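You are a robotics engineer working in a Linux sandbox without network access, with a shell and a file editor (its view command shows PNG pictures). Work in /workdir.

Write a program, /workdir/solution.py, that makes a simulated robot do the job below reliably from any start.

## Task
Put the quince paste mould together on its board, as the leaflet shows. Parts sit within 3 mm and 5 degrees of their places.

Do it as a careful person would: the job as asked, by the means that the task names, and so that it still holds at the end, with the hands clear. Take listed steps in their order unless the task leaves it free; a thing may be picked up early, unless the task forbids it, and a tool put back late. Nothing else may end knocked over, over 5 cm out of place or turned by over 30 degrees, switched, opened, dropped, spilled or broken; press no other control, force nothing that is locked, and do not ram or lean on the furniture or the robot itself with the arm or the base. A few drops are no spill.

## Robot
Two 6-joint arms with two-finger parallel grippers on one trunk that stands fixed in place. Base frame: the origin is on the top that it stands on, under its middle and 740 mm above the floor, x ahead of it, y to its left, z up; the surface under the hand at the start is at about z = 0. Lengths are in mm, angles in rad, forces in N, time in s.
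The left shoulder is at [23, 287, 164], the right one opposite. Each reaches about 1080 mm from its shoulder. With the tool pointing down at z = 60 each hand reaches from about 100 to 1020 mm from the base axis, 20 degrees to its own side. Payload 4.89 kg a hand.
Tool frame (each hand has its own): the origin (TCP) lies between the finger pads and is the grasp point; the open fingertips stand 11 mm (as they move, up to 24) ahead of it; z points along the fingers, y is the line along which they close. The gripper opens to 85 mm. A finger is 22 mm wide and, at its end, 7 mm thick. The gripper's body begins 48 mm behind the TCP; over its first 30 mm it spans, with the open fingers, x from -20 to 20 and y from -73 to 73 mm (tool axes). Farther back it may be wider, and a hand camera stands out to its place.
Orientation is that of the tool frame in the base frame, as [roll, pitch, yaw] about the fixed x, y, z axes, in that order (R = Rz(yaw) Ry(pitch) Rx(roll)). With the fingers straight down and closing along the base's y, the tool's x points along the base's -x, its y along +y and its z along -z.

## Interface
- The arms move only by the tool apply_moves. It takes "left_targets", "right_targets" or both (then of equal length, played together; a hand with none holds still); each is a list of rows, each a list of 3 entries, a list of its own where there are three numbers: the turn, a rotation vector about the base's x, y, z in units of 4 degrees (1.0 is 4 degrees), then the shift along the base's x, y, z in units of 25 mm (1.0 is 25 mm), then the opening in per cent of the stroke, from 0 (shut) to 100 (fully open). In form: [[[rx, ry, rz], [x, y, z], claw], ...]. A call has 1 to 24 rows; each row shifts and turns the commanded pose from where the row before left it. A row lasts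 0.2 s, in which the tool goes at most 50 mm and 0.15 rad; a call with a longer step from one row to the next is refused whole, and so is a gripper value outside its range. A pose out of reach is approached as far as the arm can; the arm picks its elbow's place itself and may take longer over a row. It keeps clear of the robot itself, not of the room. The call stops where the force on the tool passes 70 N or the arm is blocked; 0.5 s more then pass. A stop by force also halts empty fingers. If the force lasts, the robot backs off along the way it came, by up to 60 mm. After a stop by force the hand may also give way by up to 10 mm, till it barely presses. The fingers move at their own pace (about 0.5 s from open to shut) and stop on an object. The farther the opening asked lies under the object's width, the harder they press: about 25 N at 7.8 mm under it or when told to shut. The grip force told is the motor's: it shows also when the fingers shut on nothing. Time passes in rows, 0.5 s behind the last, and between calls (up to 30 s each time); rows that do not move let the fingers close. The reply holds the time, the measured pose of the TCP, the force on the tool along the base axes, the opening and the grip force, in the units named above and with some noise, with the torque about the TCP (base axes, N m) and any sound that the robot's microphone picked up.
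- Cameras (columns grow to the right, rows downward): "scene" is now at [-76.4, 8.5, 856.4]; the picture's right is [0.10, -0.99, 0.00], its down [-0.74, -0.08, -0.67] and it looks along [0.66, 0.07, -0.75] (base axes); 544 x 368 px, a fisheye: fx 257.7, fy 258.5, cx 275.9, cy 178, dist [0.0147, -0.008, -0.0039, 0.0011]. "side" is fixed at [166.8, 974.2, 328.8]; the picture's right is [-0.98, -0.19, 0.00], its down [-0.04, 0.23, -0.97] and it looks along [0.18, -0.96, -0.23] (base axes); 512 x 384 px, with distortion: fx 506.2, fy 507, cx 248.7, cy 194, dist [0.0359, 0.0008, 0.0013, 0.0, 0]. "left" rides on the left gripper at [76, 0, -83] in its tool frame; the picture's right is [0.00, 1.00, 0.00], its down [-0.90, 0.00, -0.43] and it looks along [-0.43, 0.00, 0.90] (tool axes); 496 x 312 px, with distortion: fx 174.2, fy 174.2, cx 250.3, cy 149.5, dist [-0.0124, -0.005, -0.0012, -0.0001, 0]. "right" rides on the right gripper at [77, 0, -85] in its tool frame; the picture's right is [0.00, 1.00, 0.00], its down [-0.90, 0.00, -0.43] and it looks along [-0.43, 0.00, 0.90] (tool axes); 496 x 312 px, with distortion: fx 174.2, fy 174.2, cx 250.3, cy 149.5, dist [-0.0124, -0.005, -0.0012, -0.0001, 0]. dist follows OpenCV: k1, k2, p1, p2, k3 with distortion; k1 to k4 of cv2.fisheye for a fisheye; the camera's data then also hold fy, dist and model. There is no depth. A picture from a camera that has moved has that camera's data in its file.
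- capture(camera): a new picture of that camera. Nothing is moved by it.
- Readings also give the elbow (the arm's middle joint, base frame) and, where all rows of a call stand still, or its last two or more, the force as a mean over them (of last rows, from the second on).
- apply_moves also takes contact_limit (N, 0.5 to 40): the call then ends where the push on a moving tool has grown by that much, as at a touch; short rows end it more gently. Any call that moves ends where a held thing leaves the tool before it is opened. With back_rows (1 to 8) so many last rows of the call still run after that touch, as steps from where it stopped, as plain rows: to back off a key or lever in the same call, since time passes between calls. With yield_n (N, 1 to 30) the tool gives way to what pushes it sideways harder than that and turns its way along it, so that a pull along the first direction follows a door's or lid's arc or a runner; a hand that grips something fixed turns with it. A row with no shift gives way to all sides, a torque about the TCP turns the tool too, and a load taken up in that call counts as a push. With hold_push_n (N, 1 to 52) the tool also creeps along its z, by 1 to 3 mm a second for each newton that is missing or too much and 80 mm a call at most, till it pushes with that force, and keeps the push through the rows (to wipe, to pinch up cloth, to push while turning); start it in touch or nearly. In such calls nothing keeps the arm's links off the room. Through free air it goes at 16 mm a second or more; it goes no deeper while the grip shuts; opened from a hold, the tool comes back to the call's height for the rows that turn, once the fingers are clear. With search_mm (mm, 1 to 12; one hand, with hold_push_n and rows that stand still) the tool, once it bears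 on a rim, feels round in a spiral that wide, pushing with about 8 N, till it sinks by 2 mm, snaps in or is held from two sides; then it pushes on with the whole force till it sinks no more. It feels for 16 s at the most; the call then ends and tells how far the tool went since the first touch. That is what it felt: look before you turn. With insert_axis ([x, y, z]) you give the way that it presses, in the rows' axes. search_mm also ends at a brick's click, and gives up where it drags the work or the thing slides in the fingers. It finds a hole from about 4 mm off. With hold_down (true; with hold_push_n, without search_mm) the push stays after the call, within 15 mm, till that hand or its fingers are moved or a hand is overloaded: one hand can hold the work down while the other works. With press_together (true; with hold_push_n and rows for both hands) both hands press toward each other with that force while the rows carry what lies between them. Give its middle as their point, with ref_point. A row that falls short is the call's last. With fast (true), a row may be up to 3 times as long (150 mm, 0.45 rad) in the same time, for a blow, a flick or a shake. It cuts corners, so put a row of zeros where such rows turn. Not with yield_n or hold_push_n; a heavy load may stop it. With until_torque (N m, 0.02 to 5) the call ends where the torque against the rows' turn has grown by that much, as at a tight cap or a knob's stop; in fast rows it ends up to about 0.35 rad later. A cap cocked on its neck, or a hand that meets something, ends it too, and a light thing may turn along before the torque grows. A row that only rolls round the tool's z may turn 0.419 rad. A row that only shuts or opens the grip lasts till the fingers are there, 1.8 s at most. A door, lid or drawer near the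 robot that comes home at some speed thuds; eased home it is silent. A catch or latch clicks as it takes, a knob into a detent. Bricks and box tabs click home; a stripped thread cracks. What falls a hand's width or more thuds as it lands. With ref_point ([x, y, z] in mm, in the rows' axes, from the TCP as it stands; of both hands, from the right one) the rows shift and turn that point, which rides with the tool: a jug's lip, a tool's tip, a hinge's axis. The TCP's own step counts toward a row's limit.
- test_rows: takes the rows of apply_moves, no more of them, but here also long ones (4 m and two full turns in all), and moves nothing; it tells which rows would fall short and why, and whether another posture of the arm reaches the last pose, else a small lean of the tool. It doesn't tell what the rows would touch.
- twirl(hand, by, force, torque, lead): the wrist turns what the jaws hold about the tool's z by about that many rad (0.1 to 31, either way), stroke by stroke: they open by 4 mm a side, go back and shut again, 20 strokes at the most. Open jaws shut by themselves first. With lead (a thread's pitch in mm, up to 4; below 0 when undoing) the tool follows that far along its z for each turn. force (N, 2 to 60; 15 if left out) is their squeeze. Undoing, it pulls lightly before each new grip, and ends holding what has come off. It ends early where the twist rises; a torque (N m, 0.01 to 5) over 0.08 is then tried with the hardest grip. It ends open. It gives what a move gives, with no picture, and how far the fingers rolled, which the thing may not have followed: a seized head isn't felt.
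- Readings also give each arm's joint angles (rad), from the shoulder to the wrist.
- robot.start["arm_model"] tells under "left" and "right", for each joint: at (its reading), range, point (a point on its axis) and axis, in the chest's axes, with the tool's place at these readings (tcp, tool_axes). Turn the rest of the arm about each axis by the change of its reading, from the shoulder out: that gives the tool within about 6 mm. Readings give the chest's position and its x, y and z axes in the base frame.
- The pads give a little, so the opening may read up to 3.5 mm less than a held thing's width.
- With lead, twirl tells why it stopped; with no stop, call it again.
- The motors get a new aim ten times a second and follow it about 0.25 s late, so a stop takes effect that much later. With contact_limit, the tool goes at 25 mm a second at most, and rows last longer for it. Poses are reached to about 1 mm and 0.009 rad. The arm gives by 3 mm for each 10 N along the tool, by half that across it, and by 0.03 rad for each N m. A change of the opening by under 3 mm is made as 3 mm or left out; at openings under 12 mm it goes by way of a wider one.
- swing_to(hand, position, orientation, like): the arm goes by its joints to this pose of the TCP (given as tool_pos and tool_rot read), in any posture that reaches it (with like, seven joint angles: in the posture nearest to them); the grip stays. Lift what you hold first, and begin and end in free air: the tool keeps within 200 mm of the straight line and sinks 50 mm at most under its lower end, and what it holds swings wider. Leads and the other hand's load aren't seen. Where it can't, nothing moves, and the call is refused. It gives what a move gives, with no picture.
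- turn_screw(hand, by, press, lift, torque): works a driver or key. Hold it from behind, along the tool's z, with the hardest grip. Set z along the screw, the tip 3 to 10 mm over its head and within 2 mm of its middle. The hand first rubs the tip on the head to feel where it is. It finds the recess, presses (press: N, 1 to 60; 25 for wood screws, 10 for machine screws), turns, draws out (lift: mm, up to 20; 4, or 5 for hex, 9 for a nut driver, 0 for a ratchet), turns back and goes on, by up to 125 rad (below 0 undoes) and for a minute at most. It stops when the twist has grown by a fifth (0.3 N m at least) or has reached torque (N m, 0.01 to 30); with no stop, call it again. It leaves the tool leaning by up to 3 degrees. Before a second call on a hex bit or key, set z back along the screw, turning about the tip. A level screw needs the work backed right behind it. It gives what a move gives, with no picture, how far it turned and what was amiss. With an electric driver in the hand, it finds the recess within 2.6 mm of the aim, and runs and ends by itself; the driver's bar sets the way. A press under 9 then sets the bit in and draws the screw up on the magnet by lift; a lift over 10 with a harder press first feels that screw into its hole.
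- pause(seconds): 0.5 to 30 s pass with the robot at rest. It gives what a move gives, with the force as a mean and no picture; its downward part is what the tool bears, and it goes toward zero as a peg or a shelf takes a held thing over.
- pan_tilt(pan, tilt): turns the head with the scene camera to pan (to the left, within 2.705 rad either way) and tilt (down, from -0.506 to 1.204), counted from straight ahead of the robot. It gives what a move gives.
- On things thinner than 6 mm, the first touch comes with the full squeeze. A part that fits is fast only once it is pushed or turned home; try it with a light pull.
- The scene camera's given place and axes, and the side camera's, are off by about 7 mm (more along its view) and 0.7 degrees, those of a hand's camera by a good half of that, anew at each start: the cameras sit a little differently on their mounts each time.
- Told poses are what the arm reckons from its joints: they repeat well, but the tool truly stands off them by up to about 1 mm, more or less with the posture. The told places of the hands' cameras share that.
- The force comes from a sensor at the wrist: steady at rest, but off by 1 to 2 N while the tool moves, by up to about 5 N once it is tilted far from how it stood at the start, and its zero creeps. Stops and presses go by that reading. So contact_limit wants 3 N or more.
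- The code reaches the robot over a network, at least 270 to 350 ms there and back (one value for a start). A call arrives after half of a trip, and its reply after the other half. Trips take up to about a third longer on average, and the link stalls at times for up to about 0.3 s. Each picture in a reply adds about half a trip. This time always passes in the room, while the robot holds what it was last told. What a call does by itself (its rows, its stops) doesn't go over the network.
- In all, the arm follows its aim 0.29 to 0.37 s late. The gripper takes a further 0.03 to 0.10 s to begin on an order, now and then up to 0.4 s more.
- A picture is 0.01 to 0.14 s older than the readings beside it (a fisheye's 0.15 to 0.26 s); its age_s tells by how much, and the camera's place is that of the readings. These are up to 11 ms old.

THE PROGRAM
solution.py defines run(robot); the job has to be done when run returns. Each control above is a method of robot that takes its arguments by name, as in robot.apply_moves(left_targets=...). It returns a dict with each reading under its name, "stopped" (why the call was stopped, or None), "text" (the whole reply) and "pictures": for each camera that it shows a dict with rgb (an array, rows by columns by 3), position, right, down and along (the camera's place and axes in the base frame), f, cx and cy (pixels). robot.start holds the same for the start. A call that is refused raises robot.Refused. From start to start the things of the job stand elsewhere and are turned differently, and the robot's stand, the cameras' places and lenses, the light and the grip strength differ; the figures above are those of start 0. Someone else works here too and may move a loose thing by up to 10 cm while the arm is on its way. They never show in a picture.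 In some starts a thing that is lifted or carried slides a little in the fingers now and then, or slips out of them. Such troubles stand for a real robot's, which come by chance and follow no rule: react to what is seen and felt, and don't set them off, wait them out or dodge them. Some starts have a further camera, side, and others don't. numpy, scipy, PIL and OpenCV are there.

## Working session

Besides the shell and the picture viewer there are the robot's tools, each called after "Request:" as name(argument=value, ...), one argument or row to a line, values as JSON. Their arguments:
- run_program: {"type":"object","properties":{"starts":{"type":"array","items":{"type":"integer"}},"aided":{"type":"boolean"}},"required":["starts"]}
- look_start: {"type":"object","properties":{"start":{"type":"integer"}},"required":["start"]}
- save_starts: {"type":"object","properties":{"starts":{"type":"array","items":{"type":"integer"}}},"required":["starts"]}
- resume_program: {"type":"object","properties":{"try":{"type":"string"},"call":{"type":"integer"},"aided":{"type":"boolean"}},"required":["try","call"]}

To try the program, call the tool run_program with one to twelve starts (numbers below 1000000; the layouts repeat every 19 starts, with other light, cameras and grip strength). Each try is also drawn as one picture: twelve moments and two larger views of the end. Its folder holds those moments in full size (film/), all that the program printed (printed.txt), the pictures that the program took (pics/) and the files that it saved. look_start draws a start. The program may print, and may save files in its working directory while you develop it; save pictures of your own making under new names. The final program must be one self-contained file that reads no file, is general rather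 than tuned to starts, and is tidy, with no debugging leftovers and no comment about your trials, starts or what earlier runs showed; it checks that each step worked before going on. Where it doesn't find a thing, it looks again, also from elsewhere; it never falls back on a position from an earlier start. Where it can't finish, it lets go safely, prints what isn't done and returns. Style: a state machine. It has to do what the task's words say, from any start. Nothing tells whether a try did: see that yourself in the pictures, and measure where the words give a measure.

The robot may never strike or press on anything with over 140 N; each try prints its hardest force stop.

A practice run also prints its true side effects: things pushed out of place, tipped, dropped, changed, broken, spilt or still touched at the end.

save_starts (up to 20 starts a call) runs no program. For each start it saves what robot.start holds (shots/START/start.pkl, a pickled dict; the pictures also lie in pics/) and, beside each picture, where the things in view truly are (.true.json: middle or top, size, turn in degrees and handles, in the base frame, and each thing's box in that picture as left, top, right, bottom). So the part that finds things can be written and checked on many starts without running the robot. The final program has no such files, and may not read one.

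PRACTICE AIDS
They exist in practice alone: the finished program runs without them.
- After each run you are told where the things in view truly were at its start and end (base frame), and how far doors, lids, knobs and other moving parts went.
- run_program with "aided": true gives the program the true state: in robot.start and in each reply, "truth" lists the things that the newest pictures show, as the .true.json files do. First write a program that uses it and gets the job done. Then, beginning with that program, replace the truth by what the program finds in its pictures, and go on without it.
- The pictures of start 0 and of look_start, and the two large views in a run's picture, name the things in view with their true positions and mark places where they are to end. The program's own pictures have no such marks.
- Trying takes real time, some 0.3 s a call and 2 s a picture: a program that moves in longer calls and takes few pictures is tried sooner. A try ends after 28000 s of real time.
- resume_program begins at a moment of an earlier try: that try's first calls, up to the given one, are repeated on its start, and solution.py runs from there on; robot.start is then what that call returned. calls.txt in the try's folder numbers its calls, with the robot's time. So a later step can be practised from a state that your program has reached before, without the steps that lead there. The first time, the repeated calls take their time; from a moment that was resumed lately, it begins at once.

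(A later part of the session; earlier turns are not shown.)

```bash
cd /workdir/dev; cat m6_job.py
```

```text
# ---------------------------------------------------------------- the job

KIT = ('leaflet', 'board', 'long_rack', 'lid', 'short_rack', 'bar', 'bar')
HEAD_POSES = ((0, 1.2), (0, 1.0), (0.35, 1.1), (-0.35, 1.1))
ENTRY_DEPTH = dict(side=14, wall=62, bar=24, lid=6)
MAX_SETBACKS = 14

# How far a pose may be off, along and about x, y and z.
ROUGHLY = (6, 6, 0, 0, 0, 0.06)
CLOSELY = (1, 1, 0, 0, 0, 0.005)
ANYHOW = (3, 3, 2, 0.03, 0.03, 0.03)
IN_FINGERS = (1.5, 0.7, 1.5, 0.004, 0.01, 0.005)
ON_MOUNT = (4, 4, 4, 0.008, 0.008, 0.008)

# Where a hand looks from: quarter turns from a thing's length, height over it, offset to the side.
CALIBRATION_TOUR = ((0, 250, 0), (0, 130, 60), (1, 150, -60), (2, 130, 60), (2, 250, -60), (-1, 150, 60))
INSPECTION_TOUR = ((1, 130, 0), (0, 130, 50))
CHECK_TOUR = ((0, 130, 70), (0, 130, -70))
SEARCH_TOUR = ((0, 240, 0), (0, 170, 80), (1, 170, 80), (1, 170, -80), (2, 170, 80))


class State(enum.Enum):
    SURVEY = enum.auto()
    CHOOSE = enum.auto()
    INSPECT = enum.auto()
    PICK = enum.auto()
    HAND_OVER = enum.auto()
    INSERT = enum.auto()
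    CHECK = enum.auto()
    SEARCH = enum.auto()
    BACK_OFF = enum.auto()
    FINISH = enum.auto()


class Plan(NamedTuple):
    """Which hand takes which part, and how."""
    cost: float
    arm: Arm
    part: Thing
    symmetry: np.ndarray
    lean: np.ndarray
    grip: Grip

    @property
    def tool(self):
        return self.part.pose @ self.symmetry @ self.lean @ self.grip.tool


class Job:
    def __init__(self, robot):
        self.link = Link(robot)
        self.arms = [Arm(self.link, name) for name in ('left', 'right')]
        self.table = self.board = None
        self.things = []
        self.part = self.plan = None
        self.failed_plans = []

    def run(self):
        state, setbacks = State.SURVEY, 0
        while state is not None:
            try:
                state = getattr(self, state.name.lower())()
            except Hitch as hitch:
                print(f'{state.name}: {hitch}')
                setbacks += 1
                state = State.BACK_OFF if setbacks <= MAX_SETBACKS else self.give_up()

    # ------------------------------------------------------------ states

    def survey(self):
        """Finds the things with the head camera."""
        missing = list(KIT)
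        self.things = []
        for view in self.head_views():
            self.table = find_table(view)
            for kind in list(missing):
                thing = Thing(kind, LEAFLET_LEAN if kind == 'leaflet' else np.eye(4), RACK_SEATS.get(kind, ()))
                search = self.search_for(thing, [view])
                if search.settle([search.sweep(self.table)], ROUGHLY).good:
                    self.things.append(thing)
                    missing.remove(kind)
            if not missing:
                break
        if 'board' in missing:
            raise Hitch('the board is not in view')
        self.board = next(thing for thing in self.things if thing.kind == 'board')
        return State.CHOOSE

    def choose(self):
        """Picks the part for the next step, the hand and the grip."""
        if not self.steps_left:
            return State.FINISH
        parts = self.parts_for(self.seat.kind)
        if not parts:
            self.part = Thing(self.seat.kind, self.board.pose)
            return State.SEARCH
        self.plan = self.best_plan(parts, self.arms)
        self.arm = self.plan.arm
        needed = [self.arm] if self.plan.grip.from_top else self.arms
        for arm in needed:
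            if not arm.calibrated:
                self.calibrate(arm)
                return State.CHOOSE
        return State.INSPECT

    def inspect(self):
        """Measures the part and its neighbours from near by."""
        part = self.plan.part
        rack, seat = self.rack_of(part)
        views = self.tour(self.arm, part, INSPECTION_TOUR)
        self.refresh(views)
        if rack:
            part.pose = rack.pose @ seat.pose
            rack.load = tuple(other for other in rack.load if other != seat)
            self.things.append(part)
        self.part = part
        if not self.measure(part, views):
            return State.SEARCH
        self.views = views
        self.plan = self.best_plan([part], [self.arm])
        return State.PICK if self.plan.grip.from_top or self.other(self.arm).calibrated else State.CHOOSE

    def pick(self):
        """Has a last look at the part, grips it and lifts it clear."""
        arm, part, grip = self.arm, self.part, self.plan.grip
        arm.open(grip.opening)
        self.travel(arm, grip.backed(self.plan.tool))
        view, before = arm.view(), part.pose
        if not self.search_for(part, [view]).settle([before], ANYHOW).good or gap_between(before, part.pose)[0] > 8:
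            part.pose = before
            raise Hitch(f'the {part.kind} is not where it was')
        self.measure(part, self.views + [view])
        arm.go([grip.backed(self.plan.tool)])
        if arm.feel(self.plan.tool, 6):
            raise Hitch(f'the hand has touched something on its way to the {part.kind}')
        arm.shut_on(grip.width)
        arm.hold = inverse(grip.tool)
        self.lift(arm)
        return State.INSERT if grip.from_top else State.HAND_OVER

    def hand_over(self):
        """Passes a part that could not be taken from its top to the other hand, which does."""
        giver, taker = self.arm, self.other(self.arm)
        self.measure_hold(giver, giver.view())
        for meeting, grip in itertools.islice(self.meetings(giver, taker), 8):
            try:
                self.travel(giver, meeting @ inverse(giver.hold))
                taker.open(grip.opening)
                self.travel(taker, grip.backed(meeting @ grip.tool) @ frame((0, 0, -20)))
                break
            except NoWay:
                continue
        else:
            raise Hitch('the hands cannot meet')
        self.measure_hold(giver, giver.view())
        if taker.feel(giver.pose @ giver.hold @ grip.tool, 6):
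            raise Hitch('the hands have touched')
        taker.shut_on(grip.width)
        taker.hold, self.arm = inverse(grip.tool), taker
        giver.open(self.plan.grip.opening)
        giver.go([self.plan.grip.backed(giver.pose) @ frame((0, 0, -40))])
        self.park(giver)
        return State.INSERT

    def insert(self):
        """Carries the part over its seat, lines it up by sight and lowers it by feel."""
        arm, entry = self.arm, ENTRY_DEPTH[self.seat.kind]
        self.travel(arm, raised(self.put_pose(arm.hold), entry + 30))
        for _ in range(3):
            gripped = arm.hold
            arm.go([raised(self.put_pose(arm.hold), entry + 14)])
            view = arm.view()
            self.measure_hold(arm, view)
            if not self.search_for(self.board, [view]).settle([self.board.pose], CLOSELY).good:
                raise Hitch('the board is not where it was')
            put = self.put_pose(arm.hold)
            arm.go([raised(put, entry + 12)])
            if self.lower(arm, put, self.put_pose(gripped)):
                self.release(arm)
                return State.CHECK
            arm.go([raised(arm.pose, 10)], step=5)
        raise Hitch(f'the {self.seat.kind} does not go in')

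    def check(self):
        """Makes sure that the part sits in its place."""
        self.part.pose = self.board.pose @ self.seat.pose
        views = self.tour(self.arm, self.part, CHECK_TOUR)
        self.search_for(self.board, views).settle([self.board.pose], CLOSELY)
        if self.search_for(self.part, views).settle([self.board.pose @ self.seat.pose], ANYHOW).good and self.book():
            return State.CHOOSE
        return State.SEARCH

    def search(self):
        """Looks for a part that has fallen or is not where it was thought to be."""
        part = self.part
        self.things = self.besides(part)
        for spot in self.hiding_places(part):
            arm = min(self.arms, key=lambda arm: (not self.sees(arm, spot), arm is not self.arm))
            if not arm.calibrated:
                self.calibrate(arm)
            self.arm = arm
            views = self.tour(arm, Thing(part.kind, upright(*spot, 0, yaw_of(self.board.pose))), SEARCH_TOUR)
            self.refresh(views)
            if self.locate(part, views, spot):
                self.things.append(part)
                self.book()
                return State.CHOOSE
        raise Hitch(f'the {part.kind} is not to be found')

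    def back_off(self):
        """Gets both hands empty and clear after a hitch."""
        if self.plan:
            self.failed_plans.append(self.plan)
            self.plan = None
        for arm in sorted(self.arms, key=lambda arm: arm.held_width is not None):
            if arm.held_width is not None:
                self.put_down(arm)
            elif not arm.parked:
                self.release(arm)
        if self.board is None:
            return State.SURVEY
        return State.SEARCH if self.part else State.CHOOSE

    def finish(self):
        for arm in self.arms:
            self.park(arm)
        print('The mould is together.')

    def give_up(self):
        for step in (self.back_off, *[functools.partial(self.park, arm) for arm in self.arms]):
            try:
                step()
            except Hitch as hitch:
                print(f'While letting go: {hitch}')
        print('Not in place:', ', '.join(seat.kind for seat in self.steps_left) or 'nothing')

    # ------------------------------------------------------------ what is known

    @property
    def steps_left(self):
        return [seat for seat in STEPS if self.board is None or seat not in self.board.load]

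    @property
    def seat(self):
        return self.steps_left[0]

    def other(self, arm):
        return self.arms[arm is self.arms[0]]

    def besides(self, thing):
        return [other for other in self.things if other is not thing]

    def spots_near(self, point, radius):
        return self.table[np.linalg.norm(self.table[:, :2] - point[:2], axis=1) < radius]

    def parts_for(self, kind):
        """The loose parts of a kind or, if there are none, those in the racks."""
        return ([thing for thing in self.things if thing.kind == kind]
                or [Thing(kind, rack.pose @ seat.pose) for rack in self.besides(self.board)
                    for seat in rack.load if seat.kind == kind])

    def rack_of(self, part):
        for rack in self.besides(self.board):
            for seat in rack.load:
                if np.allclose(rack.pose @ seat.pose, part.pose):
                    return rack, seat
        return None, None

    def put_pose(self, hold):
        return self.board.pose @ self.seat.pose @ inverse(hold)

    def book(self):
        """Counts the part as done if it sits in a free seat of its kind."""
        part = self.part
        for seat, symmetry in itertools.product(self.steps_left, symmetries(part.kind)):
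            errors = (apply(part.pose @ symmetry, part.shape.corners)
                      - apply(self.board.pose @ seat.pose, part.shape.corners))
            if seat.kind == part.kind and np.abs(errors[:, 2]).max() < 2.5 and np.abs(errors).max() < 3.5:
                self.board.load += (seat,)
                self.things = self.besides(part)
                self.part = self.plan = None
                return True
        return False

    # ------------------------------------------------------------ looking

    def search_for(self, thing, views):
        return Search(thing, views, self.besides(thing), self.table)

    def head_views(self):
        for arm in self.arms:
            self.park(arm)
        for pan, tilt in HEAD_POSES:
            self.link.call('pan_tilt', pan=pan, tilt=tilt)
            self.link.call('pause', seconds=0.5)
            yield View(self.link.picture('scene'))

    @staticmethod
    def sees(arm, spot):
        return 200 < arm.polar(frame((*spot, 0)))[1] < 740

    def tour(self, arm, thing, stations):
        """Pictures of a thing from those of the stations that the hand gets to."""
        self.park(self.other(arm))
        arm.open(arm.STROKE)
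        top = apply(thing.pose, thing.shape.corners)[:, 2].max()
        heading, twist = arm.polar(frame(thing.middle))[0], arm.polar(arm.pose)[3]
        yaw = min(yaw_of(thing.pose) + np.array([0, np.pi]), key=lambda yaw: abs(wrap(yaw - heading) - twist))
        views = []
        for quarters, height, aside in stations:
            for about, ahead in ((0, 35), (np.pi, 35), (0, -35), (np.pi, -35)):
                try:
                    self.travel(arm, upright(*thing.middle[:2], top + height, yaw + quarters * np.pi / 2)
                                @ upright(0, aside, 0, about) @ frame((ahead, 0, 0)) @ FINGERS_DOWN, margin=15)
                except NoWay:
                    continue
                views.append(arm.view())
                break
        if len(views) < len(stations) / 2:
            raise Hitch(f'the {arm.name} hand gets no view of the {thing.kind}')
        return views

    def calibrate(self, arm):
        """Finds from views of the board how the hand's camera truly sits."""
        board, before = self.board, self.board.pose
        views = self.tour(arm, board, CALIBRATION_TOUR[:1])
        self.follow(board, views)
        if not self.other(arm).calibrated:
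            for thing in self.besides(board):
                thing.pose = frame(board.pose[:3, 3] - before[:3, 3]) @ thing.pose
        views += self.tour(arm, board, CALIBRATION_TOUR[1:])
        align(board, views, self.besides(board), ROUGHLY, (10, 8, 6, 4, 3, 2, 2, 1.5), mount_spread=ON_MOUNT)
        if not self.search_for(board, views).support().good:
            raise Hitch('the board does not fit its pictures')
        arm.mount, arm.calibrated = inverse(views[0].told) @ views[0].pose, True
        self.refresh(views)

    def follow(self, thing, views):
        """Brings the pose of a thing up to date where the pictures show that it is off."""
        search, before = self.search_for(thing, views), thing.pose
        support = search.support()
        if support.extent < 60 or support.colours + support.edges > 1.5:
            return
        poses = [before]
        if not search.settle(poses, ROUGHLY).good:
            poses.append(search.sweep(self.spots_near(thing.middle, 150)))
        if not search.settle(poses, ROUGHLY, (5, 3, 2, 1.5)).good or gap_between(before, thing.pose)[0] < 1.5:
            thing.pose = before

    def refresh(self, views):
        for thing in self.things:
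            self.follow(thing, views)

    def measure(self, part, views):
        good = self.search_for(part, views).settle([part.pose], ANYHOW, (4, 3, 2, 1.5)).good
        part.pose = levelled(part)
        return good

    def measure_hold(self, arm, view):
        """Finds how the part sits in the fingers; it may have slid down."""
        tool, part = arm.pose, self.part
        search = self.search_for(part, [view])
        as_gripped = search.settle([tool @ arm.hold], IN_FINGERS, pivot=tool), part.pose
        slid = search.settle([raised(tool @ arm.hold, -by) for by in (3, 6, 9, 12, 16)], IN_FINGERS, pivot=tool)
        if slid.merit < as_gripped[0].merit + 0.4 * slid.extent:
            slid, part.pose = as_gripped
        if not slid.good:
            raise Hitch(f'the {part.kind} sits askew in the fingers')
        arm.hold = inverse(tool) @ part.pose

    def hiding_places(self, part):
        """Where it was last, where the head camera sees the like of it, then all over the table."""
        yield part.middle[:2]
        for view in itertools.islice(self.head_views(), 2):
            align(self.board, [view], self.besides(self.board), (0,) * 6, (10, 8, 5, 3, 2), mount_spread=ON_MOUNT)
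            search = self.search_for(part, [view])
            search.settle(search.anywhere_near(self.table), ROUGHLY)
            yield part.middle[:2]
        yield from np.array(list(itertools.product((450, 200), (0, 300, -300))), float)

    def locate(self, part, views, spot):
        search = self.search_for(part, views)
        seats = [self.board.pose @ seat.pose for seat in self.steps_left if seat.kind == part.kind]
        search.settle(seats + search.anywhere_near(self.spots_near(spot, 200)), ANYHOW, (6, 4, 3, 2))
        if not search.settle([part.pose @ turned for turned in box_turns(part.kind)], ANYHOW).good:
            return False
        part.pose = levelled(part)
        return True

    # ------------------------------------------------------------ planning

    def room(self, arm):
        for holder in self.arms:
            if holder.held_width is not None:
                self.part.pose = holder.pose @ holder.hold
        return Room(arm, self.other(arm), self.things if arm.held_width is None else self.besides(self.part))

    def plans(self, parts, arms):
        """Ways to take one of the parts, the easiest first."""
        plans = []
        for part, arm in itertools.product(parts, arms):
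            middle = frame(part.shape.middle)
            reach = arm.polar(part.pose)[1]
            effort = (np.linalg.norm(part.middle - self.board.middle) / 200 + max(reach - 600, 0) / 100
                      + 0.5 * (arm is not self.arm))
            rolls = (0,) if self.rack_of(part)[0] else (0, 0.16, -0.16)
            for symmetry, roll in itertools.product(symmetries(part.kind), rolls):
                lean = middle @ frame(rotation=turn([roll, 0, 0])) @ inverse(middle)
                for grip in grips_on(part.kind):
                    tool = part.pose @ symmetry @ lean @ grip.tool
                    tilt = np.arccos(np.clip(-tool[2, 2], -1, 1))
                    if tilt > 0.95 or not arm.in_range(tool):
                        continue
                    cost = effort + grip.cost + 3 * tilt + 10 * abs(roll) + 0.1 * abs(arm.polar(tool)[3])
                    cost += 3 * sum(plan.arm is arm and plan.grip is grip for plan in self.failed_plans)
                    cost += 0.2 * abs(arm.polar(self.put_pose(inverse(grip.tool)))[3]) if grip.from_top else 8
                    plans.append(Plan(cost, arm, part, symmetry, lean, grip))
        return sorted(plans, key=lambda plan: plan.cost)

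    def best_plan(self, parts, arms):
        refusals = {arm: 0 for arm in arms}
        for plan in self.plans(parts, arms):
            arm, grip, tool = plan.arm, plan.grip, plan.tool
            way_in = [grip.backed(tool), tool @ frame((0, 0, -grip.depth / 2)), tool]
            if refusals[arm] > 10 or self.room(arm).gaps(way_in, hand_shell(grip.opening)).min() < 2:
                continue
            if not (self.can_insert(arm, grip) if grip.from_top else any(self.second_grips(self.other(arm), grip))):
                continue
            self.park(self.other(arm))
            start = arm.ready_pose if arm.parked else arm.pose
            path = arm.arc(arm.pose, start, way_in[0], tool, raised(tool, 80))
            if grip.from_top:
                put = self.put_pose(inverse(grip.tool))
                path += arm.arc(path[-1], raised(put, 90), put)
            if arm.reaches(path):
                return plan
            refusals[arm] += 1
        raise Hitch(f'no hand can take the {parts[0].kind}')

    def can_insert(self, arm, grip):
        put = self.put_pose(inverse(grip.tool))
        room = Room(arm, self.other(arm), [thing for thing in self.things if thing.kind in ('board', 'leaflet')])
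        return arm.in_range(put) and room.gaps([put, raised(put, 40)], hand_shell(round(grip.width) + 8)).min() > 2

    def second_grips(self, taker, first):
        return (grip for grip in grips_on(self.seat.kind)
                if grip.from_top and grip.cost < 3 and hands_fit(first, grip) and self.can_insert(taker, grip))

    def meetings(self, giver, taker):
        """Poses of the part, over free table where possible, at which both hands lean alike."""
        spots = self.spots_near(self.board.middle, 320)[::17]
        freedom = np.min([thing.distance(spots + (0, 0, 15)) for thing in self.besides(self.part)], axis=0)
        spots = spots[np.argsort(np.abs(spots[:, 1]) / 2 + np.abs(spots[:, 0] - 350) / 4 - np.minimum(freedom, 80))]
        grips = list(itertools.islice(self.second_grips(taker, self.plan.grip), 2))
        for spot, grip, swing in itertools.product(spots[:40], grips, (0, 0.5, -0.5)):
            ways = np.array([giver.hold[2, :3], grip.tool[:3, 2]])
            half = np.arccos(ways[0] @ ways[1]) / 2
            wanted = [(0, -arm.side * np.sin(half), -np.cos(half)) for arm in (giver, taker)]
            rotation = turn([0, 0, swing]) @ Rotation.align_vectors(wanted, ways)[0].as_matrix()
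            meeting = frame(spot + (0, 0, 200), rotation) @ frame(-self.part.shape.middle)
            tools = {giver: meeting @ inverse(giver.hold), taker: meeting @ grip.tool}
            if all(arm.in_range(tool) and self.room(arm).gaps([tool], hand_shell(85)).min() > 20
                   for arm, tool in tools.items() if arm is giver):
                if taker.in_range(tools[taker]) and taker.reaches(taker.arc(taker.pose, taker.ready_pose, tools[taker])):
                    yield meeting, grip

    # ------------------------------------------------------------ moving

    def body(self, arm):
        """Points on the hand and on what it holds."""
        if arm.held_width is None:
            return hand_shell(round(arm.opening))
        return np.vstack([hand_shell(round(arm.held_width)), apply(arm.hold, part_shell(self.part.kind))])

    def travel(self, arm, goal, margin=2):
        start = arm.ready_pose if arm.parked else arm.pose
        arm.go(self.room(arm).route(start, goal, self.body(arm), margin))

    def park(self, arm):
        if arm.parked:
            return
        if not self.things:
            arm.go([at_height(arm.pose, max(arm.pose[2, 3], 400))])
        arm.go(self.room(arm).route(arm.pose, arm.ready_pose, self.body(arm), 2)
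               + arm.arc(arm.ready_pose, arm.park_pose))

    def lift(self, arm):
        """Lifts the part, gently at first, till it hangs clear of everything."""
        room, start = self.room(arm), arm.pose
        heights = np.arange(60, 170, 10)
        clear = room.gaps([raised(start, height) for height in heights], apply(arm.hold, part_shell(self.part.kind)))
        if arm.feel(raised(start, 16), 25):
            raise Hitch(f'the {self.part.kind} is stuck')
        arm.go([raised(start, heights[np.argmax(np.minimum(clear, 20))])], step=25)

    def lower(self, arm, put, put_as_gripped):
        """Lowers the part, feeling round if it lands on a rim; tells whether it went home."""
        lowest, highest = sorted((put[2, 3], put_as_gripped[2, 3]))
        arm.feel(at_height(put, lowest + 2), 10)
        arm.press_down(10)
        if arm.pose[2, 3] > lowest + 2:
            arm.press_down(12, search_mm=3)
        return arm.pose[2, 3] < highest + 3

    def release(self, arm):
        """Opens the fingers a little and draws the hand back."""
        arm.open(arm.reading('width') + 10)
        arm.play([arm.pose @ frame((0, 0, -55))], step=25)

    def put_down(self, arm):
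        """Sets the part down on a free spot of the table, else where it is."""
        part = self.part
        arm.play([raised(arm.pose, 40)], step=10)
        room, body = self.room(arm), self.body(arm)
        down = np.eye(3)[np.abs(arm.hold[2, :3]).argmax()]
        down = part.pose[:3, :3] @ down * np.sign(arm.hold[2, :3] @ down)
        rotation = Rotation.align_vectors([(0, 0, -1)], [down])[0].as_matrix() @ part.pose[:3, :3]
        height = np.abs(rotation[2]) @ part.shape.size / 2
        spots = self.spots_near(part.middle, 300)[::7]
        for spot in spots[np.argsort(np.linalg.norm(spots - part.middle, axis=1))]:
            tool = frame(spot + (0, 0, height), rotation) @ frame(-part.shape.middle) @ inverse(arm.hold)
            if room.gaps([raised(tool, 25)], body)[0] > 24 and room.gaps([raised(tool, 10)], body)[0] > 10:
                try:
                    self.travel(arm, raised(tool, 30))
                    break
                except NoWay:
                    continue
        arm.feel(at_height(arm.pose, 0), 6)
        part.pose = arm.pose @ arm.hold
        self.release(arm)


def run(robot):
    Job(robot).run()
```

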